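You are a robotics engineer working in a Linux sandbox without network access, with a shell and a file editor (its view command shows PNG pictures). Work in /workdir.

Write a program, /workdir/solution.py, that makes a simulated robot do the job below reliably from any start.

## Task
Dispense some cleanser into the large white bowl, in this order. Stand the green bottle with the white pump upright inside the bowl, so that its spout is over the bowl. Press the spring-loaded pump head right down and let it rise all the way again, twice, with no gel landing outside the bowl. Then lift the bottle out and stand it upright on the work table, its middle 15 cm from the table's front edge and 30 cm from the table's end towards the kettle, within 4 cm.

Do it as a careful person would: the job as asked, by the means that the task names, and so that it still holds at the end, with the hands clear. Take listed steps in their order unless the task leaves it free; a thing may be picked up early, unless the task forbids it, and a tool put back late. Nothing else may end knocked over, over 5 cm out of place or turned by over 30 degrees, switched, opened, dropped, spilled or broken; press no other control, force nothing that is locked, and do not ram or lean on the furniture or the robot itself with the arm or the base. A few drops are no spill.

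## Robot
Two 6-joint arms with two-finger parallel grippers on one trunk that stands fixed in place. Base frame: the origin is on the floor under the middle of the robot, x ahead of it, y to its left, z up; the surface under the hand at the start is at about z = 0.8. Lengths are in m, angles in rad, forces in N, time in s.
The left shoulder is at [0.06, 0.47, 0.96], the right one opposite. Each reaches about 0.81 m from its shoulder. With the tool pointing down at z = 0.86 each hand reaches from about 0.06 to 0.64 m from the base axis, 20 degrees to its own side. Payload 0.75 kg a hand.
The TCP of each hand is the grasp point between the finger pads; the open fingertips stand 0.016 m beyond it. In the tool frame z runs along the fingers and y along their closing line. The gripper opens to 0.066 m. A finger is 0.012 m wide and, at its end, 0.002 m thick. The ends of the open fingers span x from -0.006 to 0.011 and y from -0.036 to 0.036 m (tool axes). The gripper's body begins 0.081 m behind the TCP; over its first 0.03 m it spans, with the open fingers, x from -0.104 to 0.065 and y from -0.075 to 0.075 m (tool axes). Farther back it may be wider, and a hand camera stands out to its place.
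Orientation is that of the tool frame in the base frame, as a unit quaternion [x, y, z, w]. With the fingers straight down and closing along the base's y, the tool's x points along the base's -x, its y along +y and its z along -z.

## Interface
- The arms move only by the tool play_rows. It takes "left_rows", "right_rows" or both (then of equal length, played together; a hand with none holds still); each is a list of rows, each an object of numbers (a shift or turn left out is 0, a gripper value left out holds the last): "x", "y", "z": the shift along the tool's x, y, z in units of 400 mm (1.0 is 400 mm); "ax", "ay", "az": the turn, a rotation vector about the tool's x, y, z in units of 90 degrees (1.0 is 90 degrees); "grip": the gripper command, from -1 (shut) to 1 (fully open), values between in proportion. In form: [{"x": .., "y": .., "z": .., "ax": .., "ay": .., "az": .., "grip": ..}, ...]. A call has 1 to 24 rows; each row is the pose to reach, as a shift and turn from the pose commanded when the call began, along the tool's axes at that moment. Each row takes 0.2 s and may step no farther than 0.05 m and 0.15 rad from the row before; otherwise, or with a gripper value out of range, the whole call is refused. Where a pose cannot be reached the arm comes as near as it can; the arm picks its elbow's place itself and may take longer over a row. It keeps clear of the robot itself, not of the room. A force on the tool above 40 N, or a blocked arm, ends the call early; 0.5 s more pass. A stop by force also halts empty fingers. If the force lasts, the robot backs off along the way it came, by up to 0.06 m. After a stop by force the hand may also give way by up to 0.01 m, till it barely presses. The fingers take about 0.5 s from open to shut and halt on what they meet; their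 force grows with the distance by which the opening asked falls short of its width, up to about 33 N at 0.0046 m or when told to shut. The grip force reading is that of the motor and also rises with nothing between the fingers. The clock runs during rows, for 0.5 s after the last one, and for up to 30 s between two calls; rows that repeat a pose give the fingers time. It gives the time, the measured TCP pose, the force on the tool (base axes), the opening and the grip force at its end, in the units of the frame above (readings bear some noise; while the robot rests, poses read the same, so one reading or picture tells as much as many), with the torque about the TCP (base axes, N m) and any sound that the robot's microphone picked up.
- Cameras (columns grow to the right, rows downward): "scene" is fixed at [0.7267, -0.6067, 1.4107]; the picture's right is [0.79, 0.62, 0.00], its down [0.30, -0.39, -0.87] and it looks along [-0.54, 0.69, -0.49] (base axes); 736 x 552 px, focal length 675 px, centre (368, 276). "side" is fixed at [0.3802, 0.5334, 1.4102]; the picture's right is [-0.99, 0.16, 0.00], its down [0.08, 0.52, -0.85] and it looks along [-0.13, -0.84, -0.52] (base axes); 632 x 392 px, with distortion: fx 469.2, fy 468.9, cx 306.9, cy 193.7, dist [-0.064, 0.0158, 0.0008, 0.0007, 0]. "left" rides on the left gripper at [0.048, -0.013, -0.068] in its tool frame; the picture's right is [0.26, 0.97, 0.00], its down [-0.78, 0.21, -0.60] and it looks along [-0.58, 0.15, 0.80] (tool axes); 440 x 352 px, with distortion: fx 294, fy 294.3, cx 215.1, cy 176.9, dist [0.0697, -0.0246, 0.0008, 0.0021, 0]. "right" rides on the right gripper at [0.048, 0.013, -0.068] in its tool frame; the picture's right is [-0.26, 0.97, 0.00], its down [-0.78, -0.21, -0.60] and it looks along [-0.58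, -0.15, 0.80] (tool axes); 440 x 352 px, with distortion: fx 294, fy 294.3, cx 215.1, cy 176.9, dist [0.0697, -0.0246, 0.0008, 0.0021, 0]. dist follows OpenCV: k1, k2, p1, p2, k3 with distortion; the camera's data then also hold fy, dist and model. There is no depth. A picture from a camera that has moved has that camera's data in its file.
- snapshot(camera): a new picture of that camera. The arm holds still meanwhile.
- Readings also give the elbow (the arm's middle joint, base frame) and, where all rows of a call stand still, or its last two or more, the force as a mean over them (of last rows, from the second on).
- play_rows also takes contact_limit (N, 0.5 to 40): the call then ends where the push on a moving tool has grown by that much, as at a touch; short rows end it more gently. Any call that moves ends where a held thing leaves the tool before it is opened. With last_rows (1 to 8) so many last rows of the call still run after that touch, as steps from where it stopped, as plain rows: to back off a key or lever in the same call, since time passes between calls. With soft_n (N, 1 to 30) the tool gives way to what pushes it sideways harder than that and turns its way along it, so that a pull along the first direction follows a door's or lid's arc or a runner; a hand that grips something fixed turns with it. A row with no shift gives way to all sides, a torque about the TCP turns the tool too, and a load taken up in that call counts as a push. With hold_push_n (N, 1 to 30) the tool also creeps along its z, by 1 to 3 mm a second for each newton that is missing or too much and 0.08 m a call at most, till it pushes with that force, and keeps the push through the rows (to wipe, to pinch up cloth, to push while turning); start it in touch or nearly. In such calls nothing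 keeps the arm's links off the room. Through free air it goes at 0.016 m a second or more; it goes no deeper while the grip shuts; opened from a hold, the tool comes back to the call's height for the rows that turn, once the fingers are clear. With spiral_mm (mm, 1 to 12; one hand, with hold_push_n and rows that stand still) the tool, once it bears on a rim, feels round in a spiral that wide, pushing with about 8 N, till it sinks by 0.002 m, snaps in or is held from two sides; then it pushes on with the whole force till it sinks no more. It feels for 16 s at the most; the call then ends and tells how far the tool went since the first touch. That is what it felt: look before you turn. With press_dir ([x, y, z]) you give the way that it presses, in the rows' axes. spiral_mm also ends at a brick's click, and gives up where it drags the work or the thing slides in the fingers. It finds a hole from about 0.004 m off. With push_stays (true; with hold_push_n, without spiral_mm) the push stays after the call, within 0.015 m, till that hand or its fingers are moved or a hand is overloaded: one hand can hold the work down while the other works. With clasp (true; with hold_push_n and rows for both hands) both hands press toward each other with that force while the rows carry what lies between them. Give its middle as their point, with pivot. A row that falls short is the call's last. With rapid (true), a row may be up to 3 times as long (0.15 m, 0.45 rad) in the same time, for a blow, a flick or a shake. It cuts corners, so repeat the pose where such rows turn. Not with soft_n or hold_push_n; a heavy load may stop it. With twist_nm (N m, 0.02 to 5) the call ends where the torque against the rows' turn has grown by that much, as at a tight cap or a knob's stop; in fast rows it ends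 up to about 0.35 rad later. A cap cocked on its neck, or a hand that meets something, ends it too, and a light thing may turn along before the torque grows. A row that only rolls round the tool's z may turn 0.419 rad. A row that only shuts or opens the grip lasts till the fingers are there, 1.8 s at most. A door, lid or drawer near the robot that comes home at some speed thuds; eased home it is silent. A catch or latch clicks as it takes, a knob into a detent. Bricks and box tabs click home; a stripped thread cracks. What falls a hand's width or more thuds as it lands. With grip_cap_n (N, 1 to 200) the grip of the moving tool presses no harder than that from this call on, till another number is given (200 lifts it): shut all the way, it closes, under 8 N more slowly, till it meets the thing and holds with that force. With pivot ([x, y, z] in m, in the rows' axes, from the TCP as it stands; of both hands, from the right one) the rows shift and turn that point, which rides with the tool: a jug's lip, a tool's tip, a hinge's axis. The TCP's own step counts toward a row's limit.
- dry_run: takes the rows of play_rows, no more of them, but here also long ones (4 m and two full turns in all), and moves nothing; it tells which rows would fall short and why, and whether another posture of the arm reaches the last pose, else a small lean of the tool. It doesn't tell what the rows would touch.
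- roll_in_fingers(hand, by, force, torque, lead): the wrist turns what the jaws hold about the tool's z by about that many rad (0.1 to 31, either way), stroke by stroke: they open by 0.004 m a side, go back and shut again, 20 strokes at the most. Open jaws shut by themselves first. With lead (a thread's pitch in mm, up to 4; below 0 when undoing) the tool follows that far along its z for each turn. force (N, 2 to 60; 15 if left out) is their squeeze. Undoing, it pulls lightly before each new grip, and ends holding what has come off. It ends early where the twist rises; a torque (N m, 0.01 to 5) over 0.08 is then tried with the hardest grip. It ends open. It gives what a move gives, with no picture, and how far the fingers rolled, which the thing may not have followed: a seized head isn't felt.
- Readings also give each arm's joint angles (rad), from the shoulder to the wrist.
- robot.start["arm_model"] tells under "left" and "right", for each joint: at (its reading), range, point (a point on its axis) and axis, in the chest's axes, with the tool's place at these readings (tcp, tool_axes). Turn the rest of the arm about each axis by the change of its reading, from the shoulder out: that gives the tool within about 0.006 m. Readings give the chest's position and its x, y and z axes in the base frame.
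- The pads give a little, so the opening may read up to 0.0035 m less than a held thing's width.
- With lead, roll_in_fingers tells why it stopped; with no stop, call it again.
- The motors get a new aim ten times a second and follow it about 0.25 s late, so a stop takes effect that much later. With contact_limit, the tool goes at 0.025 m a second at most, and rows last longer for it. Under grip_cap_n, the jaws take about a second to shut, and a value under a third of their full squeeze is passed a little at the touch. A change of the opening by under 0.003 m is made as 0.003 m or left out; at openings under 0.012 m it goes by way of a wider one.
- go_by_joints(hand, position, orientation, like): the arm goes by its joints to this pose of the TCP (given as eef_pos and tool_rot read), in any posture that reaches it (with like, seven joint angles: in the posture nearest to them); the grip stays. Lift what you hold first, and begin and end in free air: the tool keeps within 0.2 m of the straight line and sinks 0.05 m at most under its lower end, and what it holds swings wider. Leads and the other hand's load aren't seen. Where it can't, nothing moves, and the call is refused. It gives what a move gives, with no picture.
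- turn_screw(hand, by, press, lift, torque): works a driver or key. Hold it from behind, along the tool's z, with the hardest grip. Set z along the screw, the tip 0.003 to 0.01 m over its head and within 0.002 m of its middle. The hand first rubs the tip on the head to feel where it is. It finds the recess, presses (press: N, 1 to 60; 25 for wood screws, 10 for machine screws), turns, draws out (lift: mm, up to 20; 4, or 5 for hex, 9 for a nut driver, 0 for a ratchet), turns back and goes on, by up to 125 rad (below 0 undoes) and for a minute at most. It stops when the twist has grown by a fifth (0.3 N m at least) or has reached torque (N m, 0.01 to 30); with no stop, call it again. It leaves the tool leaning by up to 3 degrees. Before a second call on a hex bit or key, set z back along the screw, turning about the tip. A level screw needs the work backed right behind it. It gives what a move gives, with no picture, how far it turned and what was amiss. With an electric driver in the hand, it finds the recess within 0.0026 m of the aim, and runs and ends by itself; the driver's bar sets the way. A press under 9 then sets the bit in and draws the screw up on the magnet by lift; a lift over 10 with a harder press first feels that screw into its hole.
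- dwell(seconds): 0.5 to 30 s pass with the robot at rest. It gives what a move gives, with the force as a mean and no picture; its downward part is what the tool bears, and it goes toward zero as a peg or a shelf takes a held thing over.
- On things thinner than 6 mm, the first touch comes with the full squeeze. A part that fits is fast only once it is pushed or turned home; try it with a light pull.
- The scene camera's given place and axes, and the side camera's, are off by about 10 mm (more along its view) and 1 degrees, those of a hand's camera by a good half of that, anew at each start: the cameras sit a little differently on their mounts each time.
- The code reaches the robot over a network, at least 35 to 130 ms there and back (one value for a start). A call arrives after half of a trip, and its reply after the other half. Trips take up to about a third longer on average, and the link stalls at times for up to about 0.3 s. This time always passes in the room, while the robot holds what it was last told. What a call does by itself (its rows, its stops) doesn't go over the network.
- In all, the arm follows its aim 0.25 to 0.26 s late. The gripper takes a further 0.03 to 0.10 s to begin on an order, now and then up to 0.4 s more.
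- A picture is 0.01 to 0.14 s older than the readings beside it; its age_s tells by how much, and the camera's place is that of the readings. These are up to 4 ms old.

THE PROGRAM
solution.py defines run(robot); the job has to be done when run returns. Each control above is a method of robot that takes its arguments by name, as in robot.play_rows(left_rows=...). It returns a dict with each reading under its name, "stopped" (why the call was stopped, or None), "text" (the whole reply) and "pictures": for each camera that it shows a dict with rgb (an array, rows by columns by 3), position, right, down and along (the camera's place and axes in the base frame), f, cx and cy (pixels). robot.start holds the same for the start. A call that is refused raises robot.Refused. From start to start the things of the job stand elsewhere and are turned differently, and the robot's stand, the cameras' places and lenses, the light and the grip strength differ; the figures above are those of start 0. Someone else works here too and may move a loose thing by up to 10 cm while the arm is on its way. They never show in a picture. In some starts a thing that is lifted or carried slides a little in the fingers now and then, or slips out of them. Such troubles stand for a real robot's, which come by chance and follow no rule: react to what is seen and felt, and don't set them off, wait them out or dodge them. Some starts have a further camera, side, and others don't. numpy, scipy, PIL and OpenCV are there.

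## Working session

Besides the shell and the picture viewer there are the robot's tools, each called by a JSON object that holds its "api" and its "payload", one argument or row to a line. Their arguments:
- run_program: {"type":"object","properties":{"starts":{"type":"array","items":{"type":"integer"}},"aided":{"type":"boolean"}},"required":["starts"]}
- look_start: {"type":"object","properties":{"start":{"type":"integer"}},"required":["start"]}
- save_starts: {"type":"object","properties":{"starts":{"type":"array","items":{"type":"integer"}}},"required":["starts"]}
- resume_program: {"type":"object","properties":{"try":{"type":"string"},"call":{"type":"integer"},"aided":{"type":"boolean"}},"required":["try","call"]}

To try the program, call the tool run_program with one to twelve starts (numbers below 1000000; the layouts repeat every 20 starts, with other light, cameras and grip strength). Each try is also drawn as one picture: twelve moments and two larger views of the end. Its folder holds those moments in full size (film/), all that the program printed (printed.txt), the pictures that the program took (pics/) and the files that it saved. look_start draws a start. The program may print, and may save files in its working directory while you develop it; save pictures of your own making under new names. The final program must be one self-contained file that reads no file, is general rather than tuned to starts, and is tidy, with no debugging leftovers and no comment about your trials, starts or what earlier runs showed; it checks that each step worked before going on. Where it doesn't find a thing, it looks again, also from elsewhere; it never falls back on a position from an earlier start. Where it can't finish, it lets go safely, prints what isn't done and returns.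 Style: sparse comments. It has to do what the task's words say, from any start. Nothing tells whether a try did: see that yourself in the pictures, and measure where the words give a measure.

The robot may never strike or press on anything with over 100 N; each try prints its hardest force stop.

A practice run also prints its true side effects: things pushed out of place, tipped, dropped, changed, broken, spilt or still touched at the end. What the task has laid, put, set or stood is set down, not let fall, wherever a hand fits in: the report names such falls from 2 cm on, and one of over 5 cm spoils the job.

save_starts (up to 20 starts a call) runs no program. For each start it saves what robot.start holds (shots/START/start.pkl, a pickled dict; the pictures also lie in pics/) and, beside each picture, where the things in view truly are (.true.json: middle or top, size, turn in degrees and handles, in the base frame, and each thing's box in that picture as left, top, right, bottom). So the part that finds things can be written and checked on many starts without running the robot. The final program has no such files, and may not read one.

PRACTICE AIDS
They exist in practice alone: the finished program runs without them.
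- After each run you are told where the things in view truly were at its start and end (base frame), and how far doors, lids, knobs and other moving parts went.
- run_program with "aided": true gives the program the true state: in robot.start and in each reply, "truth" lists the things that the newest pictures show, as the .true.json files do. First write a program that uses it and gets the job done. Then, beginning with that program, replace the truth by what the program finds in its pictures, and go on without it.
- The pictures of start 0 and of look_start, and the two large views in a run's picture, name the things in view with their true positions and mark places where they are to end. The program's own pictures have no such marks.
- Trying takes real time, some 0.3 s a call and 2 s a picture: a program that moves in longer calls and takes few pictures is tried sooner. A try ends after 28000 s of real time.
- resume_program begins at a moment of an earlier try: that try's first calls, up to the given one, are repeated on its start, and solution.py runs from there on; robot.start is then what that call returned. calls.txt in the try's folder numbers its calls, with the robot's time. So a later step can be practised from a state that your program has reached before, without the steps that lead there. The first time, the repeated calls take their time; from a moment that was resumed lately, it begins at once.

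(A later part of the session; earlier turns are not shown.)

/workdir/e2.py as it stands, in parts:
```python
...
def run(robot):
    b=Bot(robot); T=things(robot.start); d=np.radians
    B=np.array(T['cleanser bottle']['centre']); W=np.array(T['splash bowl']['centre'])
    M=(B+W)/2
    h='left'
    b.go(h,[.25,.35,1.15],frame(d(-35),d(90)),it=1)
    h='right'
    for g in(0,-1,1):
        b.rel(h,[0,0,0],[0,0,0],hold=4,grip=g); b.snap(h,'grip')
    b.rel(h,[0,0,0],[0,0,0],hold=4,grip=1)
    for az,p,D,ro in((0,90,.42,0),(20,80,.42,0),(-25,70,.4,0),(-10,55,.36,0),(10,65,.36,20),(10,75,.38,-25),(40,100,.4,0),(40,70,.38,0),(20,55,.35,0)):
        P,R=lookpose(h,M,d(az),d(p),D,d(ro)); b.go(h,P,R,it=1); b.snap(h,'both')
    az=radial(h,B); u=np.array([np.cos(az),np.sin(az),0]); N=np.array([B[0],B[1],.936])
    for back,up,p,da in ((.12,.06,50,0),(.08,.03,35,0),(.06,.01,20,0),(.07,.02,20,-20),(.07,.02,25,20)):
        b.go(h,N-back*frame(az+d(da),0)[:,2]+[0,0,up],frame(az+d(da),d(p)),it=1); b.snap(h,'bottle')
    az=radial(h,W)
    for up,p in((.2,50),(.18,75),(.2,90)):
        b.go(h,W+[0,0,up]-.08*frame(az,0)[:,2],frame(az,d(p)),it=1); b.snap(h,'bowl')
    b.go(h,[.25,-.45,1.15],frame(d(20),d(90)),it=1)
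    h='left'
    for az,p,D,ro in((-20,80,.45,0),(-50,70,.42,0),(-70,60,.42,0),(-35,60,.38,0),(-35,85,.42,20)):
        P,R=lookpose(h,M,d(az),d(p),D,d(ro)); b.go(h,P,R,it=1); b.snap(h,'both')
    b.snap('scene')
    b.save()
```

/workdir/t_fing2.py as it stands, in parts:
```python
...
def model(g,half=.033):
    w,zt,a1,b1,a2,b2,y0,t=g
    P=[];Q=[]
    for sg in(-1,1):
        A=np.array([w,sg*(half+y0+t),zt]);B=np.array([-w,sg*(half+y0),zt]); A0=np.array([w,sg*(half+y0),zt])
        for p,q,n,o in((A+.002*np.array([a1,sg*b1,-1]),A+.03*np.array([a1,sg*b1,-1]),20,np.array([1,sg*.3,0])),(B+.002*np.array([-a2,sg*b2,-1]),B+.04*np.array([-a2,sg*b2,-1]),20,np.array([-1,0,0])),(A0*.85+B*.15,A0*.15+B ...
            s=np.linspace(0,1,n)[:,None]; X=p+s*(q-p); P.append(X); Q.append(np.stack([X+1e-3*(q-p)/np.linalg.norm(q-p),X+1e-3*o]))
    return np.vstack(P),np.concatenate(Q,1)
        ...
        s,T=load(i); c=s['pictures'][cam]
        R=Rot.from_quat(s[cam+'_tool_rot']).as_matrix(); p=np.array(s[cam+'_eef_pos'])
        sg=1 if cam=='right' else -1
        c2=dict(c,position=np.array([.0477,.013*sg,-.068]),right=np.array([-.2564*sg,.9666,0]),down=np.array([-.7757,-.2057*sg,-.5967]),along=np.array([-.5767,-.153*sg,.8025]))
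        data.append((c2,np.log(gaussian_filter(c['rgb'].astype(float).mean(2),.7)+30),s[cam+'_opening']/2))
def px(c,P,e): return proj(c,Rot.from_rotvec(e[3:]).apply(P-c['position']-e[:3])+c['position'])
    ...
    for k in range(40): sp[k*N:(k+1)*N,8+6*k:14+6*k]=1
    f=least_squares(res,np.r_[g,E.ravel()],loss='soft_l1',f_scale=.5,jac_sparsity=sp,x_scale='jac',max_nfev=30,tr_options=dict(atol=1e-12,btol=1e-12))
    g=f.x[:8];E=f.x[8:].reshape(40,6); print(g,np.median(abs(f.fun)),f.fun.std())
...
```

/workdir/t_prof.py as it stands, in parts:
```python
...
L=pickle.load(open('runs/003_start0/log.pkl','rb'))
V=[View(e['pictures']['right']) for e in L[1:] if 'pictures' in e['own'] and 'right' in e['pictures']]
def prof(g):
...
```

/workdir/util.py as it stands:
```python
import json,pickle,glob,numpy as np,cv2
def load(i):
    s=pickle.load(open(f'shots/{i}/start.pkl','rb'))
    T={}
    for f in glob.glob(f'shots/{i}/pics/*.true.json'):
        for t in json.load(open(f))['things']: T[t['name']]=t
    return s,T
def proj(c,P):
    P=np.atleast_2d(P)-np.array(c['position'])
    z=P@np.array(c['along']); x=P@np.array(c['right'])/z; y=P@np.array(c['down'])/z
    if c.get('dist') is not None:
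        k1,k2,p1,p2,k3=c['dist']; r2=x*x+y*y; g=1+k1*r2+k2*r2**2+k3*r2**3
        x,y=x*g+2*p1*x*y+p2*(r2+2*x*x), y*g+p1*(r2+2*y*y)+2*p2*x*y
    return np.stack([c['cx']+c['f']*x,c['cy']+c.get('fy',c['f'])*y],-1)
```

View /workdir/v/hand.jpg

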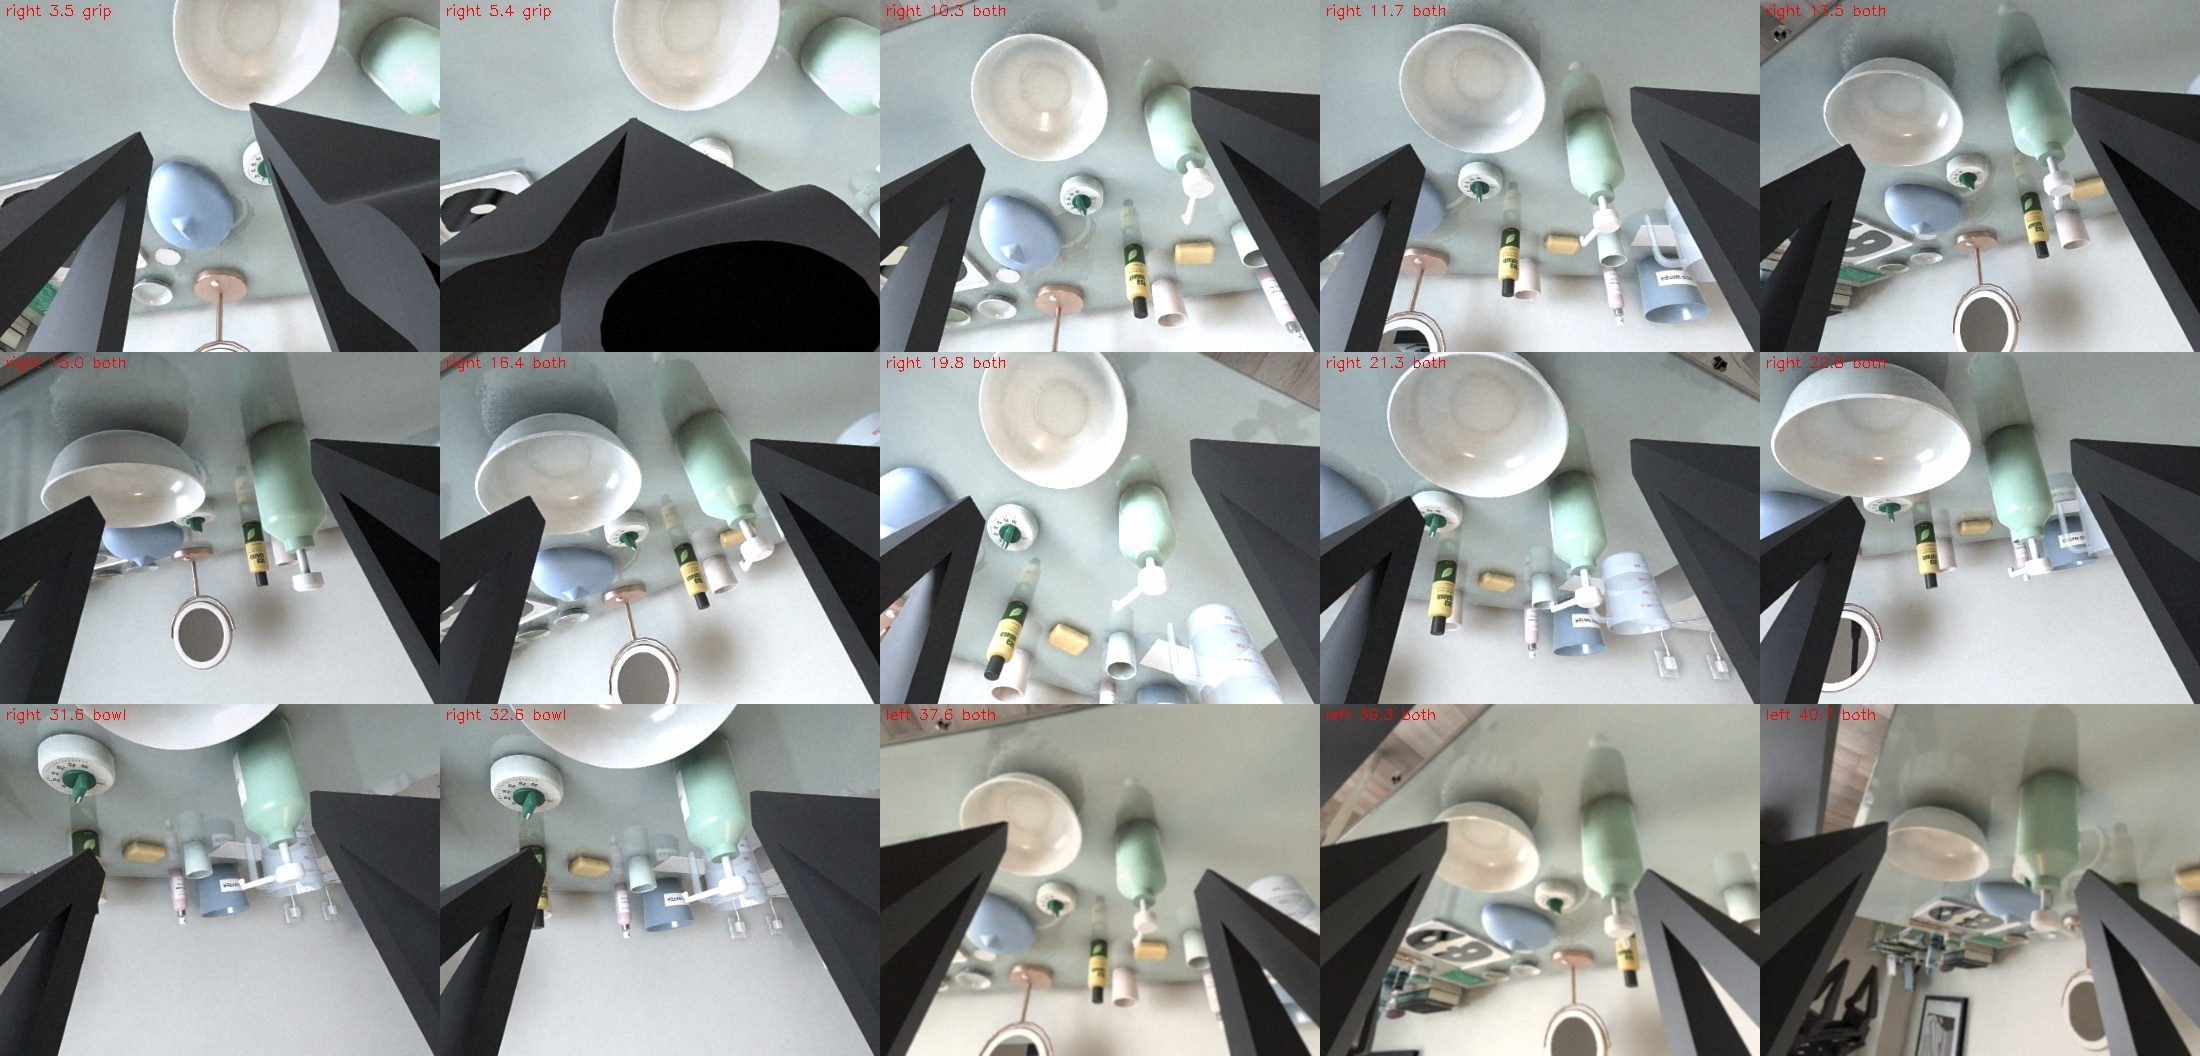

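```bash
cd /workdir; cat > p1_vision.py <<'E'
"""Stand the pump bottle in the bowl, pump twice, and stand it at its place on the table."""
import cv2
import numpy as np
from scipy.spatial.transform import Rotation

DEG = np.pi / 180
UP = np.array([0.0, 0.0, 1.0])
GREEN, WHITE, ANY, DARK = range(4)

# Profiles from foot to top: radius, height, and the look of the edge from there on.
BOTTLE_PROFILE = np.array([
    [0, 0, GREEN], [0.0333, 0, GREEN], [0.036, 0.0044, GREEN], [0.036, 0.1066, GREEN], [0.0345, 0.111, GREEN],
    [0.016, 0.13, GREEN], [0.016, 0.142, GREEN], [0.005, 0.14201, ANY], [0.005, 0.1702, ANY],
    [0.0152, 0.17021, ANY], [0.0152, 0.1825, ANY], [0.0123, 0.186, ANY], [0, 0.18601, ANY]])
BOWL_PROFILE = np.array([
    [0, 0, ANY], [0.045, 0, ANY], [0.06, 0.012, ANY], [0.073, 0.03, ANY], [0.08, 0.048, ANY],
    [0.084, 0.065, WHITE], [0, 0.06501, WHITE]])


def turn(vector):
    return cv2.Rodrigues(np.asarray(vector, float))[0]


def turn_of(matrix):
    return Rotation.from_matrix(matrix).as_rotvec()


def unit(v):
    return v / (np.linalg.norm(v, axis=-1, keepdims=True) + 1e-12)


def jacobian(function, x, step=1e-5):
    base = function(x)
    return np.stack([(function(x + step * e) - base) / step for e in np.eye(len(x))], -1)


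class View:
    """A picture as maps of lightness, greenness and what is not hidden, with its lens."""

    def __init__(self, name, picture):
        self.name = name
        self.pos = np.array(picture["position"], float)
        axes = np.stack([picture["right"], picture["down"], picture["along"]], 1)
        self.rot = Rotation.from_matrix(axes).as_matrix()
        self.f = np.array([picture["f"], picture.get("fy") or picture["f"]])
        self.centre = np.array([picture["cx"], picture["cy"]]) - 0.5
        self.dist = np.zeros(5) if picture.get("dist") is None else np.array(picture["dist"], float)
        self.rgb = np.asarray(picture["rgb"])
        r, g, b = np.moveaxis(cv2.GaussianBlur(self.rgb.astype(np.float32), (0, 0), 0.6), 2, 0)
        light = (r + g + b) / 3
        self.maps = np.dstack([light / 255, (g - 0.7 * r - 0.3 * b) / (light + 40), np.ones_like(light)])
        self.hide(np.pad(np.zeros_like(light[2:-2, 2:-2]), 2, constant_values=1))

    def hide(self, mask):
        self.maps[mask > 0, 2] = 0

    def pixels(self, points):
        z = np.maximum(points[..., 2], 1e-3)
        x, y = np.clip(points[..., 0] / z, -1.5, 1.5), np.clip(points[..., 1] / z, -1.5, 1.5)
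        k1, k2, p1, p2, k3 = self.dist
        r2 = x * x + y * y
        gain = 1 + r2 * (k1 + r2 * (k2 + r2 * k3))
        u = x * gain + 2 * p1 * x * y + p2 * (r2 + 2 * x * x)
        v = y * gain + 2 * p2 * x * y + p1 * (r2 + 2 * y * y)
        return np.stack([u, v], -1) * self.f + self.centre

    def sample(self, px, blur=0.0):
        maps = cv2.GaussianBlur(self.maps, (0, 0), blur) if blur else self.maps
        flat = px.reshape(-1, px.shape[-2], 2).astype(np.float32)
        values = cv2.remap(maps, flat, None, cv2.INTER_LINEAR, borderMode=cv2.BORDER_REPLICATE)
        return values.reshape(*px.shape[:-1], 3)


def contrast(inner, outer, kind):
    """How much the change from inner to outer looks like an edge of that kind; 1 is a clear one."""
    light, green = (inner[..., 0] - outer[..., 0]) / 0.05, (inner[..., 1] - outer[..., 1]) / 0.025
    score = np.select([kind == GREEN, kind == WHITE, kind == DARK],
                      [green + 0.35 * np.minimum(abs(light), 3), np.maximum(light, -0.3 * light) - 0.6 * green,
                       -light / 2], np.hypot(light, green))
    return score * (np.minimum(inner[..., 2], outer[..., 2]) > 0.9)


class Lathe:
    """A solid of revolution about z."""

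    def __init__(self, profile, middle):
        self.profile, self.middle = profile, np.array([0, 0, middle])

    def outline(self, eye, spacing):
        """Points of the silhouette seen from eye, with tangents, outward normals and kinds."""
        r, z, kinds = self.profile.T
        d, bearing = np.hypot(eye[0], eye[1]), np.arctan2(eye[1], eye[0])
        dr, dz = np.diff(r), np.diff(z)
        length = np.hypot(dr, dz)
        nr, nz = dz / length, -dr / length
        limit = nr * r[:-1] + nz * (z[:-1] - eye[2])
        rows = []
        for i in range(len(length)):
            if abs(limit[i]) < abs(nr[i] * d):
                n = int(max(1, length[i] / spacing))
                s = (np.arange(n) + 0.5) / n
                for a in np.arccos(limit[i] / (nr[i] * d)) * np.array([-1, 1]):
                    rows.append((r[i] + s * dr[i], z[i] + s * dz[i], a, nr[i], nz[i], 0, kinds[i]))
            if i and nr[i - 1] * nz[i] > nz[i - 1] * nr[i]:
                a = np.linspace(-np.pi, np.pi, int(max(8, 2 * np.pi * r[i] / spacing)), endpoint=False)
                a = a[(nr[i - 1] * d * np.cos(a) - limit[i - 1]) * (nr[i] * d * np.cos(a) - limit[i]) < 0]
                rows.append((r[i], z[i], a, nr[i - 1] + nr[i], nz[i - 1] + nz[i], 1, kinds[i]))
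        pr, pz, a, mr, mz, ring, kind = np.hstack([np.broadcast_arrays(*row) for row in rows])
        c, s = np.cos(a + bearing), np.sin(a + bearing)
        points = np.stack([pr * c, pr * s, pz], 1)
        tangents = np.where(ring[:, None] > 0, np.stack([-s, c, 0 * c], 1), np.stack([-mz * c, -mz * s, mr], 1))
        ray = points[:, None] + unit(eye - points)[:, None] * np.arange(0.003, 0.2, 0.004)[:, None]
        wall = np.interp(ray[..., 2], z, r, left=0, right=0)
        seen = (np.hypot(ray[..., 0], ray[..., 1]) > wall - 0.0005).all(1)
        return points[seen], tangents[seen], np.stack([mr * c, mr * s, mz], 1)[seen], kind[seen]


class Lines:
    """Straight edges, each as (start, end, outward direction, number of points, kind)."""

    def __init__(self, edges, middle):
        self.middle = np.array(middle, float)
        parts = [(np.linspace(a, b, n), [unit(np.subtract(b, a))] * n, [out] * n, [kind] * n)
                 for a, b, out, n, kind in edges]
        self.parts = [np.concatenate(column) for column in zip(*parts)]

    def outline(self, eye, spacing):
        return self.parts


def seen_outline(view, shape, rot, shift, spacing):
    """The outline in the camera's frame: points, their outward directions across the line of sight, kinds."""
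    distance = np.linalg.norm(rot @ shape.middle + shift)
    points, tangents, normals, kinds = shape.outline(-rot.T @ shift, spacing * distance / view.f[0])
    points = points @ rot.T + shift
    across = unit(np.cross(points, tangents @ rot.T))
    return points, across * np.where(np.sum(across * (normals @ rot.T), 1) < 0, -1, 1)[:, None], kinds


def find_edges(view, px, normals, kinds, reach):
    """For each outline point the offset to the likeliest edge along its normal, and that edge's weight."""
    steps = np.arange(-np.ceil(reach) - 2, np.ceil(reach) + 2.1, 0.5)
    line = px[:, None] + normals[:, None] * steps[:, None]
    side = (normals[:, ::-1] * [1, -1])[:, None]
    values = sum(view.sample(line + k * side) for k in (-1, 0, 1)) / 3
    score = contrast(values[:, :-6], values[:, 6:], kinds[:, None])
    before, at, after, steps = score[:, :-2], score[:, 1:-1], score[:, 2:], steps[4:-4]
    worth = np.sqrt(np.maximum(at, 0)) * (at >= np.maximum(before, after)) * np.exp(-0.5 * (steps / reach) ** 2)
    best = np.arange(len(px)), worth.argmax(1)
    a, b, c = before[best], at[best], after[best]
    offsets = steps[best[1]] + 0.25 * np.clip((a - c) / np.minimum(a - 2 * b + c, -1e-6), -1, 1)
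    return offsets, np.clip(b - 0.4, 0, 1) * (worth[best] > 0) * (np.minimum(a, c) != 0)


class Match:
    """A shape's pose in a camera's frame, fitted to the picture's edges from a guess."""

    def __init__(self, view, shape, expected, spread, guess, reaches):
        self.shape = shape
        self.rot = turn(guess[3:]) @ expected[0]
        self.middle = expected[0] @ shape.middle + expected[1] + guess[:3]
        prior = np.linalg.inv(spread)
        for reach in reaches:
            points, across, kinds = seen_outline(view, shape, self.rot, self.middle - self.rot @ shape.middle, 3)
            self.px = view.pixels(points)
            slope = jacobian(lambda d: view.pixels(points + d[:3] + np.cross(d[3:], points - self.middle)), np.zeros(6))
            tangents = unit(view.pixels(points + 1e-4 * np.cross(across, unit(points))) - self.px)
            normals = tangents[:, ::-1] * [1, -1]
            normals *= np.sign(np.sum(normals * (view.pixels(points + 1e-4 * across) - self.px), 1))[:, None]
            offsets, weights = find_edges(view, self.px, normals, kinds, reach)
            rows, step = np.einsum("ni,nij->nj", normals, slope), np.zeros(6)
            for scale in reach * np.array([1, 0.5, 0.3, 0.3]):
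                w = weights / (1 + ((offsets - rows @ step) / scale) ** 2) ** 2 / (reach / 1.5) ** 2
                self.information = rows.T @ (rows * w[:, None])
                step = np.linalg.solve(self.information + prior, rows.T @ (w * offsets) + prior @ self.gap(*expected))
            self.middle, self.rot = self.middle + step[:3], turn(step[3:]) @ self.rot
        visible = view.sample(self.px[None])[0, :, 2] > 0.9
        self.hits = weights * (abs(offsets - rows @ step) < 1.2)
        self.visible = visible.mean()
        self.quality = self.hits.sum() / max(visible.sum(), 20)
        self.surprise = self.gap(*expected) @ prior @ self.gap(*expected)
        self.merit = self.quality * self.visible ** 0.5 - 0.005 * self.surprise

    def gap(self, rot, shift):
        return np.r_[rot @ self.shape.middle + shift - self.middle, turn_of(rot @ self.rot.T)]


def search(view, shape, expected, spread, count=4000):
    """The best match among poses drawn round the expected one, or None if the shape is out of view."""
    random = np.random.default_rng(0)
    points, across, kinds = seen_outline(view, shape, *expected, 3)
    pick = np.linspace(0, len(points) - 1, 64).astype(int)
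    points, across, kinds = points[pick], across[pick], kinds[pick]
    middle = expected[0] @ shape.middle + expected[1]
    if middle[2] < 0.01 and isinstance(shape, Lathe):
        return None
    pixel = np.linalg.norm(points, axis=1, keepdims=True) / view.f[0]
    effect = np.hstack([across, np.cross(points - middle, across)]) / pixel
    prior = np.linalg.inv(spread)

    def scores(guesses, width):
        sides = []
        for side in (points - width * pixel * across, points + width * pixel * across):
            moved = side + guesses[:, None, :3] + np.cross(guesses[:, None, 3:], side - middle)
            sides.append(view.sample(view.pixels(moved), width / 3))
        fit = np.clip(contrast(*sides, kinds), -1, 2).mean(1)
        return fit - 0.005 * np.einsum("ni,ij,nj->n", guesses, prior, guesses)

    guesses = random.standard_normal((count, 6)) @ np.linalg.cholesky(spread).T
    guesses = guesses[np.argsort(-scores(guesses, 6))]
    seeds = []
    while len(seeds) < 6 and len(guesses):
        seeds.append(guesses[0])
        guesses = guesses[np.std((guesses - guesses[0]) @ effect.T, axis=1) > 6]
    seeds = np.array(seeds)
    for width in (5, 4, 3):
        jitter = np.linalg.cholesky(np.linalg.inv(prior + effect.T @ effect / len(effect) / (0.5 * width) ** 2))
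        guesses = seeds[:, None] + random.standard_normal((1, 150, 6)) @ jitter.T
        best = scores(guesses.reshape(-1, 6), width).reshape(len(seeds), -1).argmax(1)
        seeds = guesses[np.arange(len(seeds)), best]
    return max((Match(view, shape, expected, spread, seed, (6, 5, 4, 3, 2, 2)) for seed in seeds), key=lambda m: m.merit)


def finger_edges(opening):
    """Per finger, in the tool's frame: the tip's two corners and the directions of the edges that lead back."""
    for side in (-1, 1):
        y = side * (opening / 2 + 0.0012)
        yield (np.array([0.0051, y + side * 0.0024, 0.0193]), np.array([0.212, side * 0.405, -1]),
               np.array([-0.0051, y, 0.0193]), np.array([-0.344, side * 0.0915, -1]))


def finger_shape(opening):
    edges = []
    for near, near_back, far, far_back in finger_edges(opening):
        edges += [(near + 0.002 * near_back, near + 0.03 * near_back, [1, 0, 0], 24, DARK),
                  (far + 0.002 * far_back, far + 0.04 * far_back, [-1, 0, 0], 24, DARK),
                  (far + [0.0015, 0, 0], far + [0.0087, 0, 0], [0, 0, 1], 12, DARK)]
    return Lines(edges, [0, 0, 0.01])


def hide_fingers(view, rot, shift, opening):
    mask = np.zeros(view.maps.shape[:2], np.uint8)
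    for near, near_back, far, far_back in finger_edges(opening):
        back = np.linspace(0, 0.07, 15)[:, None]
        corners = np.vstack([near + back * near_back, far + back * far_back, far + [0.0102, 0, 0]])
        cv2.fillConvexPoly(mask, cv2.convexHull(view.pixels(corners @ rot.T + shift).astype(np.int32)), 1)
    view.hide(cv2.dilate(mask, np.ones((7, 7), np.uint8)))


BOTTLE, BOWL = Lathe(BOTTLE_PROFILE, 0.12), Lathe(BOWL_PROFILE, 0.065)
E
cat > t_cal.py <<'E'
from util import *
from p1_vision import *
import p1_vision as pv, time
np.set_printoptions(precision=2,suppress=True,linewidth=170)
def things(r): return {x['name']:x for x in (r['truth']['things'] if isinstance(r['truth'],dict) else r['truth'])}
def tool(e,h): return Rotation.from_quat(e[h+'_tool_rot']).as_matrix(),np.array(e[h+'_eef_pos'])
def mount0(h):
    s=1 if h=='right' else -1
    return Rotation.from_matrix(np.array([[-.2564*s,.9666,0],[-.7757,-.2057*s,-.5967],[-.5767,-.153*s,.8025]]).T).as_matrix(),np.array([.0477,.013*s,-.068])
def fit_mount(v,h,op):
    Rm,tm=mount0(h); ex=(Rm.T,-Rm.T@tm)
    f=lambda x:(lambda R,t:np.r_[R@np.array([0,0,.01])+t,turn_of(R@Rm)])((turn(x[3:])@Rm).T,-(turn(x[3:])@Rm).T@(tm+x[:3]))
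    J=jacobian(f,np.zeros(6)); S=J@np.diag(np.array([.005]*3+[.008]*3)**2)@J.T
    m=search(v,finger_shape(op),ex,S); return m,(m.rot,m.middle-m.rot@m.shape.middle)
def draw(v,ms,k=1):
    im=v.rgb[:,:,::-1].copy(); im[v.maps[...,2]==0]//=2; im=cv2.resize(im,None,fx=k,fy=k)
    for m in ms:
        if m is None: continue
        for p,w in zip(m.px,m.hits):
            if abs(p).max()<3000: cv2.circle(im,tuple(((p+.5)*k-.5).round().astype(int)),1,(255,0,0) if w>.5 else (0,0,255),-1)
    return im
def mont(ims,cols,f):
    ims=list(ims)
    while len(ims)%cols: ims.append(np.zeros_like(ims[0]))
    cv2.imwrite(f,np.vstack([np.hstack(ims[j:j+cols]) for j in range(0,len(ims),cols)]))
if __name__=='__main__':
  out={}
  for st in(0,2,7,13):
    L=pickle.load(open(f'runs/004_start{st}/log.pkl','rb')); T=things(L[0]); M={}; ims=[]
    for h in('left','right'):
        m,M[h]=fit_mount(View(h,L[0]['pictures'][h]),h,L[0][h+'_opening']); print(st,h,m.quality,-M[h][0].T@M[h][1]*1000)
    for e in L:
        if e['tag']=='grip':
            op=e['right_opening']
            if op>.02: m,Mg=fit_mount(View('right',e['pictures']['right']),'right',op); print('   op',op,m.quality,-Mg[0].T@Mg[1]*1000)
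        if e['tag'] not in('both','bottle','bowl'): continue
        h=list(e['pictures'])[0]; v=View(h,e['pictures'][h]); hide_fingers(v,*M[h],e[h+'_opening']); R,p=tool(e,h); ms=[]
        for sh,n in((BOTTLE,'cleanser bottle'),(BOWL,'splash bowl')):
            X=np.r_[T[n]['centre'][:2],.8]
            def rel(x):
                Rt=R@turn(x[3:]); return M[h][0]@Rt.T, M[h][0]@Rt.T@(X-p-x[:3])+M[h][1]
            ex=rel(np.zeros(6)); J=jacobian(lambda x:np.r_[rel(x)[0]@sh.middle+rel(x)[1],turn_of(rel(x)[0]@ex[0].T)],np.zeros(6))
            t0=time.time(); m=search(v,sh,ex,J@np.diag(np.array([.006]*3+[.05]*3)**2)@J.T); ms.append(m)
        im=draw(v,ms); cv2.putText(im,' '.join(f'{m.quality:.2f}/{m.visible:.2f}/{m.surprise:.0f}' for m in ms if m),(5,15),0,.5,(0,255,255),1); ims.append(im)
        out.setdefault(st,[]).append(dict(h=h,e={k:x for k,x in e.items() if k!='pictures'},v=v,ms=ms,M=M[h],T=T,model=L[0]['arm_model'][h]))
    mont(ims,5,f'v/cal{st}.jpg')
  pickle.dump(out,open('cal.pkl','wb'))
E
time python3 t_cal.py
```

```text
0 left 0.9655172413793104 [ 44.52 -10.58 -67.16]
0 right 0.9822606960264575 [ 46.41  14.95 -65.29]
   op 0.0329 0.9980266571044922 [ 47.6   15.29 -68.36]
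   op 0.0655 0.9765773100011489 [ 46.25  14.9  -65.02]
2 left 0.9922182718912761 [ 51.75 -17.55 -66.32]
2 right 0.9974827013517681 [ 41.26  16.74 -62.2 ]
   op 0.0329 0.9669355392456055 [ 42.4   17.04 -65.35]
   op 0.066 0.9970648246898985 [ 41.26  16.72 -62.23]
7 left 1.0 [ 51.02 -20.97 -74.9 ]
7 right 0.9765923302452844 [ 43.67  13.57 -57.02]
   op 0.033 0.975 [ 44.99  14.07 -60.28]
   op 0.066 0.9792250212248381 [ 43.69  13.58 -57.  ]
13 left 1.0 [ 49.1  -18.88 -71.31]
13 right 0.982123366924895 [ 51.81  13.79 -63.1 ]
   op 0.0329 1.0 [ 53.11  13.91 -65.99]
   op 0.0661 0.9828032165014443 [ 51.83  13.82 -63.09]
real	0m52.602s
user	1m8.366s
sys	0m3.381s
```

View /workdir/v/cal13.jpg

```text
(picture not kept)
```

```bash
cd /workdir; sed -e 's/w,zt,a1,b1,a2,b2,y0,t=g/w,zt,a1,b1,a2,b2,xc,t=g; y0=0/' -e 's/A=np.array(\[w,/A=np.array([w+xc,/; s/B=np.array(\[-w,/B=np.array([xc-w,/; s/A0=np.array(\[w,/A0=np.array([w+xc,/' -e 's/max_nfev=30/max_nfev=100/' t_fing2.py > t_fing3.py; python3 t_fing3.py | sed -n 5,6p
cat > t_bowl.py <<'E'
from t_cal import *
from scipy.optimize import least_squares
np.set_printoptions(precision=4)
D=pickle.load(open('cal.pkl','rb'))
# back-project matched edges: radial offset per height, and rim offset per bearing in the bowl's own frame
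rows=[]
for st,ds in D.items():
    for d in ds:
        m=d['ms'][1]; v=d['v']
        if m is None or m.visible<.6: continue
        t=m.middle-m.rot@BOWL.middle
        P,A,K=seen_outline(v,BOWL,m.rot,t,3); px=v.pixels(P); n=v.pixels(P+1e-4*A)-px; sc=np.linalg.norm(n,axis=1)/1e-4; n=unit(n)
        off,w=find_edges(v,px,n,K,4); O=(P-t)@m.rot
        ang=(np.degrees(np.arctan2(O[:,1],O[:,0]))-d['T']['splash bowl']['yaw'])%360
        rows.append(np.c_[O[:,2],off/sc*1000,ang,np.hypot(O[:,0],O[:,1])][w>.8])
R=np.vstack(rows)
for lo in np.arange(0,.066,.006):
    k=(R[:,0]>=lo)&(R[:,0]<min(lo+.006,.0645))
    if k.any(): print(f'{lo:.3f}',k.sum(),np.percentile(R[k,1],[25,50,75]))
k=R[:,0]>.0645
print([round(float(np.median(R[k&(R[:,2]//20==i),1])),1) for i in range(18)])
E
python3 t_bowl.py
```

```text
[0.0049 0.0164 0.2099 0.4091 0.347  0.0927 0.0033 0.0022] 0.012771842648843613 0.22561587274559441
[ 0.0001 -0.001  -0.0002  0.0015  0.0006 -0.0018] [0.0044 0.003  0.0056 0.0067 0.0059 0.006 ]
0.000 76 [-1.4226 -0.7434 -0.5133]
0.006 287 [-0.5633 -0.1479  0.372 ]
0.012 202 [-0.5391  0.1555  0.8403]
0.018 75 [0.461  1.1728 2.1244]
0.024 503 [0.2097 0.4762 1.0694]
0.030 177 [0.1594 0.4563 0.9927]
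0.036 106 [-0.0002  0.3423  0.7828]
0.042 393 [-0.9305 -0.4539  0.049 ]
0.048 180 [-1.0359 -0.6433 -0.1948]
0.054 138 [-0.8408 -0.4151 -0.0326]
0.060 74 [-0.4412 -0.0708  0.0766]
[0.0, -0.0, -0.0, 0.0, -0.0, 0.0, 0.0, 0.1, -0.0, -0.0, -0.0, 0.1, 0.0, -0.1, -0.0, 0.0, 0.1, 0.1]
```

```bash
cd /workdir; python3 - <<'E'
s=open('p1_vision.py').read()
s=s.replace("""        y = side * (opening / 2 + 0.0012)
        yield (np.array([0.0051, y + side * 0.0024, 0.0193]), np.array([0.212, side * 0.405, -1]),
               np.array([-0.0051, y, 0.0193]), np.array([-0.344, side * 0.0915, -1]))""","""        y = side * opening / 2
        yield (np.array([0.0082, y + side * 0.0022, 0.0164]), np.array([0.21, side * 0.409, -1]),
               np.array([-0.0016, y, 0.0164]), np.array([-0.347, side * 0.0927, -1]))""")
s=s.replace("far + [0.0087, 0, 0]","far + [0.0083, 0, 0]").replace("far + [0.0102, 0, 0]","far + [0.0098, 0, 0]")
s=s.replace("""[0.045, 0, ANY], [0.06, 0.012, ANY], [0.073, 0.03, ANY], [0.08, 0.048, ANY],""","""[0.044, 0, ANY], [0.06, 0.012, ANY], [0.0685, 0.0215, ANY], [0.0735, 0.03, ANY],
    [0.0794, 0.046, ANY],""")
open('p1_vision.py','w').write(s)
E
python3 t_cal.py | sed -n 1,8p
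cat > t_err.py <<'E'
from t_cal import *
from scipy.optimize import least_squares
np.set_printoptions(precision=2)
D=pickle.load(open('cal.pkl','rb'))
def chain(model,q):
    R=np.eye(3); t=np.zeros(3); ax=[];pt=[]
    for a,p,at,qi in zip(np.array(model['axis']),np.array(model['point']),model['at'],q):
        ax.append(R@a); pt.append(R@p+t+[0,0,.96]); Rj=turn(a*(qi-at)); t=t+R@(p-Rj@p); R=R@Rj
    k=[0,1,3,4,5,6]
    return np.array(ax)[k],np.array(pt)[k],R@model['tcp']+t+[0,0,.96]
def resid(d,dp,dw,shift=np.zeros(6)):
    R,p=tool(d['e'],d['h']); Rt=turn(dw)@R; M=d['M']; out=[]
    for m,n,s in zip(d['ms'],('cleanser bottle','splash bowl'),(shift[:3],shift[3:])):
        if m is None or m.visible<.45 or m.quality<.5: continue
        X=np.r_[d['T'][n]['centre'][:2],.8]+s
        g=m.gap(M[0]@Rt.T,M[0]@Rt.T@(X-p-dp)+M[1])
        H=m.information/10; S=np.diag(np.array([.0005]*3+[.005]*3)**2); H=np.linalg.solve(np.eye(6)+H@S,H); w,V=np.linalg.eigh((H+H.T)/2)
        out.append(np.sqrt(np.maximum(w,0))*(V.T@g))
    return np.concatenate(out) if out else np.zeros(0)
if __name__=='__main__':
  for st in (0,7):
    for d in D[st]:
        f=least_squares(lambda x:np.r_[resid(d,x[:3],x[3:]),x/[.02,.02,.02,.2,.2,.2]],np.zeros(6)); R,p=tool(d['e'],d['h'])
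        sd=np.sqrt(np.diag(np.linalg.inv(f.jac.T@f.jac)))
        if sd[3:].max()<.03: print(st,d['h'][0],'dp',(f.x[:3]*1000).round(1),'in tool',(R.T@f.x[:3]*1000).round(1),'dw',np.degrees(f.x[3:]).round(1),'in tool',np.degrees(R.T@f.x[3:]).round(1),'chi',round(2*f.cost,1), 'sd',(sd[:3].max()*1000).round(1),np.degrees(sd[3:].max()).round(1))
E
python3 t_err.py
```

```text
0 left 0.9652173913043478 [ 46.21 -10.25 -67.09]
0 right 0.981300483315678 [ 48.    14.5  -65.31]
   op 0.0329 0.9952057520548503 [ 47.63  14.31 -65.03]
   op 0.0655 0.9756091489630231 [ 47.87  14.44 -65.01]
2 left 0.9926434834798177 [ 53.17 -16.97 -66.28]
2 right 0.9709631320649543 [ 43.05  16.23 -62.3 ]
   op 0.0329 0.9757283528645834 [ 42.78  15.95 -62.34]
   op 0.066 0.9720847880945797 [ 43.04  16.21 -62.31]
0 r dp [ 3.  -2.8 -0.2] in tool [-3.  -2.9  0.2] dw [ 0.2 -0.5  4. ] in tool [-0.2 -0.5 -4. ] chi 1.5 sd 6.6 1.2
0 r dp [ 3.5 -6.9 -0.1] in tool [-1.  -7.7  0.3] dw [ 0.1 -1.2  5. ] in tool [-0.5 -1.2 -4.9] chi 0.8 sd 5.1 1.2
0 r dp [ 4.4 -0.8  2.4] in tool [-4.9  1.1 -0.8] dw [-1.3  0.2  3.5] in tool [-0.  -0.3 -3.7] chi 1.4 sd 6.0 1.1
0 r dp [0.1 1.6 0.7] in tool [-0.3  1.5 -0.7] dw [-1.8 -0.9  4. ] in tool [-1.  -1.4 -4.1] chi 1.1 sd 5.3 1.2
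0 r dp [4.4 3.2 4.8] in tool [-5.3  4.4 -2.2] dw [-1.9 -0.6  3.7] in tool [ 0.1 -0.3 -4.2] chi 0.7 sd 4.8 1.3
0 r dp [ 0.5 -0.9 -2. ] in tool [ 0.6 -0.8  2. ] dw [-0.9 -1.9  4.1] in tool [ 0.8 -1.4 -4.3] chi 0.4 sd 4.7 1.1
0 r dp [-0.8 -1.9 -2.2] in tool [ 1.6 -0.9  2.4] dw [ 0.4 -1.   3.7] in tool [ 0.8 -1.1 -3.6] chi 1.5 sd 5.3 1.0
0 r dp [ 2.9 -1.4 -1.7] in tool [-0.7 -2.9  2.1] dw [-0.9 -1.9  4.3] in tool [ 0.5 -0.9 -4.7] chi 0.8 sd 3.9 1.1
0 r dp [1.5 0.2 3.2] in tool [-3.1 -0.3 -1.7] dw [-1.8 -1.5  4.4] in tool [-0.9 -0.7 -4.9] chi 0.7 sd 5.7 1.2
0 l dp [-0.4 -3.1  0.8] in tool [-1.  -3.  -0.7] dw [-0.  -1.2  6.8] in tool [-1.4 -1.  -6.7] chi 0.6 sd 9.8 1.6
0 l dp [ 2.9 -0.4  2. ] in tool [-2.7  2.  -1.1] dw [-0.4 -0.   4.8] in tool [-1.3 -0.3 -4.6] chi 0.4 sd 6.8 1.3
0 l dp [ 1.9 -0.2 -0.8] in tool [-0.3  1.7  1.1] dw [0.7 1.6 3.9] in tool [-0.9  1.2 -4. ] chi 0.4 sd 4.4 1.0
0 l dp [ 3.4 -3.6  3.3] in tool [-5.9 -1.  -0.4] dw [-1.5  0.2  4.2] in tool [-1.  -0.7 -4.3] chi 0.6 sd 5.6 1.3
7 r dp [ 2.5 -5.  -3.4] in tool [-0.2 -5.5  3.6] dw [-0.9 -0.7 -1.6] in tool [ 1.3 -0.3  1.5] chi 1.1 sd 4.3 1.0
7 r dp [ 1.3 -5.1 -2.5] in tool [-0.3 -5.2  2.8] dw [-0.6 -0.8 -2.1] in tool [ 1.1 -0.8  1.9] chi 0.8 sd 5.7 1.2
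7 r dp [ 3.2 -1.9  1.1] in tool [-3.4 -1.2  1.1] dw [ 0.1 -1.4 -1.6] in tool [ 0.6 -1.4  1.5] chi 0.4 sd 5.7 1.3
7 r dp [ 2.9 -5.1 -3.3] in tool [ 1.4 -5.6  3.5] dw [-0.9 -0.6 -1.4] in tool [1.4 0.1 1.1] chi 0.8 sd 4.1 1.0
7 r dp [ -0.6  -5.4 -10.5] in tool [ 4.4 -3.4 10.5] dw [-2.1  0.4 -2.1] in tool [1.5 1.7 1.9] chi 1.2 sd 4.2 0.9
7 r dp [ 2.6 -4.8 -4.5] in tool [ 2.4 -5.3  3.9] dw [-0.8 -0.1 -1.1] in tool [1.  0.4 0.8] chi 0.6 sd 3.8 1.0
7 r dp [ 4.3 -3.2 -0.7] in tool [-2.  -4.5  2.2] dw [-0.2 -0.7 -0.8] in tool [ 0.8 -0.6  0.4] chi 0.5 sd 5.7 1.1
7 l dp [ 3.  -1.1  0.1] in tool [-1.9  2.4  0.9] dw [ 4.7 -2.  -3.6] in tool [-1.2  3.8  4.8] chi 0.8 sd 6.9 1.6
7 l dp [ 1.8 -6.3  3.7] in tool [-6.3 -4.1 -0.6] dw [ 2.7 -4.3 -3.2] in tool [-2.4 -2.   5.1] chi 1.1 sd 7.1 1.4
7 l dp [ 3.8 -1.3  2.9] in tool [-3.8  2.3 -2.2] dw [ 2.4 -2.4  0. ] in tool [-3.3  0.4  0.5] chi 0.6 sd 8.8 1.5
```

```bash
cd /workdir; cat > t_err2.py <<'E'
from t_err import *
def err(d,x,mode):
    R,p=tool(d['e'],d['h']); dw=R@x[:3]; dp=np.zeros(3)
    if 'b' in mode: dp=dp+x[3:6]
    if 't' in mode: dp=dp+R@x[6:9]
    ax,pt,tcp=chain(d['model'],d['e'][d['h']+'_joint angles'])
    Jv=np.cross(ax,tcp-pt).T
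    if 'j' in mode: dp=dp+Jv@x[9:15]; dw=dw+ax.T@x[9:15]
    if 's' in mode:
        # gravity torques from three lumped masses
        tau=np.zeros(6)
        for m,c,n in((.8,(pt[1]+pt[2])/2,2),(.6,(pt[2]+pt[4])/2,3),(.9,pt[4]*.6+tcp*.4,5)):
            tau[:n]+=np.cross(ax[:n],c-pt[:n])@np.array([0,0,-9.8*m])
        dq=np.r_[0,x[15],x[16],x[17],x[18],0]*tau; dp=dp+Jv@dq; dw=dw+ax.T@dq
    return dp,dw
sig=np.r_[[.06]*3,[.004]*3,[.004]*3,[.01]*6,[.005]*4,[.0007]*2,[.0001],[.001]*3]
for st in D:
  for h in('right',):
    ds=[d for d in D[st] if d['h']==h]
    for mode in('','b','t','bt','j','tj','tjs','btjs'):
        f=least_squares(lambda x:np.concatenate([resid(d,*err(d,x,mode),x[19:]) for d in ds]+[x/sig]),np.zeros(25),x_scale=sig,loss='soft_l1')
        x=f.x; print(st,f'{mode:5s} chi {2*f.cost:6.1f}','rot',np.degrees(x[:3]).round(1),*(['b',(x[3:6]*1e3).round(1)] if 'b' in mode else []),*(['t',(x[6:9]*1e3).round(1)] if 't' in mode else []),*(['j',np.degrees(x[9:15]).round(1)] if 'j' in mode else []),*(['s',(x[15:19]*1e3).round(1)] if 's' in mode else []),(x[19:]*1e3).round(1) if mode=='btjs' else '')
E
time python3 t_err2.py
```

```text
0       chi  266.8 rot [ 0.3 -0.8 -3.7] 
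0 b     chi  263.1 rot [ 0.4 -0.8 -3.7] b [-2.2  2.3 -0.1] 
0 t     chi  224.1 rot [ 1.  -0.8 -3.2] t [ 1.   7.  -0.9] 
0 bt    chi  214.7 rot [ 1.1 -0.8 -3.2] b [ 2.8 -2.2  2.8] t [3.1 9.7 1.1] 
0 j     chi   29.9 rot [-0.  -0.3 -3.8] j [ 0.4  0.1  0.  -1.2 -0.2 -0.1] 
0 tj    chi   28.6 rot [-0.1 -0.1 -3.7] t [-1.3 -0.4 -0.9] j [ 0.5  0.2 -0.  -1.2 -0.2 -0.1] 
0 tjs   chi   28.0 rot [-0.1 -0.1 -3.7] t [-1.3 -0.3 -1. ] j [ 0.5  0.2  0.2 -1.2 -0.2 -0.1] s [-0.1 -1.3 -1.   0.4] 
0 btjs  chi   27.4 rot [-0.1 -0.1 -3.7] b [ 0.1 -0.1 -1.5] t [-1.5 -0.3 -1.3] j [ 0.5  0.1  0.3 -1.2 -0.2 -0.1] s [-0.  -1.3 -2.1  0.2] [ 0.1 -0.  -0.  -0.3  0.1  1.4]
2       chi  663.0 rot [ 1.  -1.4  1.2] 
2 b     chi  647.8 rot [ 1.4 -1.3  1.5] b [-4.2  6.6 -0.5] 
2 t     chi  533.8 rot [ 2.6 -1.3  2.6] t [ 1.6 15.7  0.1] 
2 bt    chi  506.5 rot [ 2.7 -1.6  2.3] b [ 4.7 -3.9  7.8] t [ 7.5 19.7  5.6] 
2 j     chi   37.9 rot [ 0.1 -0.   1.1] j [ 0.8  0.2 -0.2 -2.3 -0.1  0. ] 
2 tj    chi   36.4 rot [0.  0.1 1.1] t [-1.2 -0.4 -0.6] j [ 0.9  0.3 -0.2 -2.4 -0.1  0. ] 
2 tjs   chi   35.3 rot [0.  0.1 1.1] t [-1.5 -0.2 -0.6] j [ 0.8  0.3  0.1 -2.4 -0.1  0. ] s [ 0.2 -1.2 -0.7  1. ] 
2 btjs  chi   34.4 rot [0.  0.2 1.1] b [-0.   0.3 -2. ] t [-1.8 -0.3 -1.1] j [ 0.8  0.1  0.1 -2.4 -0.1  0. ] s [ 0.2 -1.3 -2.   0.7] [ 0.2 -0.  -0.  -0.5  0.1  1.9]
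7       chi  472.3 rot [1.7 0.2 2. ] 
7 b     chi  427.7 rot [ 1.9 -0.3  1.9] b [-2.5  2.1 -5.6] 
7 t     chi  368.2 rot [ 2.4 -0.6  2.1] t [ 3.  10.2  6.2] 
7 bt    chi  328.8 rot [ 2.6 -0.4  2.2] b [  6.1 -11.6  -2.1] t [ 0.6 18.8  4.8] 
7 j     chi   87.3 rot [-0.1 -0.1  1.8] j [ 0.3  0.3 -0.2 -1.4  1.   0. ] 
7 tj    chi   82.7 rot [-0.1  0.   1.8] t [-1.6  0.9  0. ] j [ 0.2  0.4 -0.2 -1.4  1.   0. ] 
7 tjs   chi   80.5 rot [-0.1 -0.1  1.8] t [-1.3  1.1 -0.3] j [ 0.2  0.6  0.3 -1.4  1.   0. ] s [-0.3 -3.  -0.  -0.6] 
7 btjs  chi   76.6 rot [-0.1  0.1  1.8] b [ 3.3 -0.2 -2.9] t [-1.5  0.6 -1.4] j [ 0.4  0.1  0.6 -1.4  1.   0. ] s [ 0.1 -2.8 -1.3 -1.7] [ 0.2 -0.1 -0.  -0.6  0.2  1.4]
13       chi  357.9 rot [-1.2 -0.1 -4.5] 
13 b     chi  336.5 rot [-1.2  0.5 -4.5] b [ 1.9 -1.9  4.2] 
13 t     chi  269.0 rot [-1.8  0.6 -4.9] t [-4.9 -6.5 -1.6] 
13 bt    chi  237.4 rot [-2.   1.  -4.8] b [-4.6  7.2 -6.5] t [ -9.1 -13.2  -7.7] 
13 j     chi   50.6 rot [ 0.1 -0.4 -4.1] j [-0.3 -0.1 -0.1  1.4 -0.5 -0.1] 
13 tj    chi   44.1 rot [-0.2 -0.2 -4.1] t [-2.2 -2.  -1.2] j [-0.2  0.1 -0.1  1.3 -0.5 -0.1] 
13 tjs   chi   40.0 rot [-0.2 -0.1 -4.1] t [-2.8 -1.6 -1.9] j [-0.2 -0.1  0.4  1.3 -0.5 -0.1] s [ 0.5 -1.9  0.2 -1.1] 
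13 btjs  chi   37.1 rot [-0.2 -0.2 -4.2] b [-1.3 -2.  -0.9] t [-2.8 -0.8 -1.3] j [-0.2  0.1  0.1  1.3 -0.5 -0.1] s [ 0.2 -1.9 -0.7 -0.1] [-0.1  0.  -0.   0.2  0.1  3. ]
real	1m15.344s
user	1m15.299s
sys	0m0.228s
```

```bash
cd /workdir; cat > t_sp.py <<'E'
from t_err import *
out=[];lab=[]
for st in D:
    for d in D[st]:
        m=d['ms'][0]; v=d['v']
        if m is None or m.quality<.6: continue
        t=m.middle-m.rot@BOTTLE.middle; eye=-m.rot.T@t; yaw=np.radians(d['T']['cleanser bottle']['yaw'])
        f=least_squares(lambda x:np.r_[resid(d,x[:3],x[3:]),x/[.005,.005,.005,.1,.1,.1]],np.zeros(6)); R,p=tool(d['e'],d['h']); Rw=d['M'][0]@(turn(f.x[3:])@R).T
        u=unit(np.cross(np.cross(m.rot[:,2],Rw@[np.cos(yaw),np.sin(yaw),0]),m.rot[:,2])); w=np.cross(m.rot[:,2],u)
        side=abs(w@unit(m.middle))
        s,z=np.meshgrid(np.arange(-.02,.08,.0002),np.arange(.2,.12,-.0002))
        px=v.pixels(t+s[...,None]*u+z[...,None]*m.rot[:,2]).astype(np.float32)
        im=cv2.remap(v.rgb[:,:,::-1].copy(),px,None,cv2.INTER_CUBIC)
        for k in range(0,500,50): im[::4,k]=(0,0,255)
        for k in range(0,400,50): im[k,::4]=(0,0,255)
        out.append((side/np.linalg.norm(m.middle)**.3,im))
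        a,z=np.meshgrid(np.radians(np.arange(-125,125,.5)),np.arange(.12,0,-.0005))
        px=v.pixels(t+.036*(np.cos(a)[...,None]*u+np.sin(a)[...,None]*w)+z[...,None]*m.rot[:,2]).astype(np.float32)
        im=cv2.remap(v.rgb[:,:,::-1].copy(),px,None,cv2.INTER_CUBIC)
        for k in range(10,500,40): im[::4,k]=(0,0,255)
        for k in range(0,240,40): im[k,::4]=(0,0,255)
        lab.append((-u@unit(m.middle),im))
out.sort(key=lambda x:-x[0]); lab.sort(key=lambda x:-x[0])
cv2.imwrite('v/z.jpg',np.vstack([np.hstack([o[1] for o in out[:6:2]]),np.hstack([o[1] for o in lab[:3]])]))
E
python3 t_sp.py
```

```text
(no output)
```

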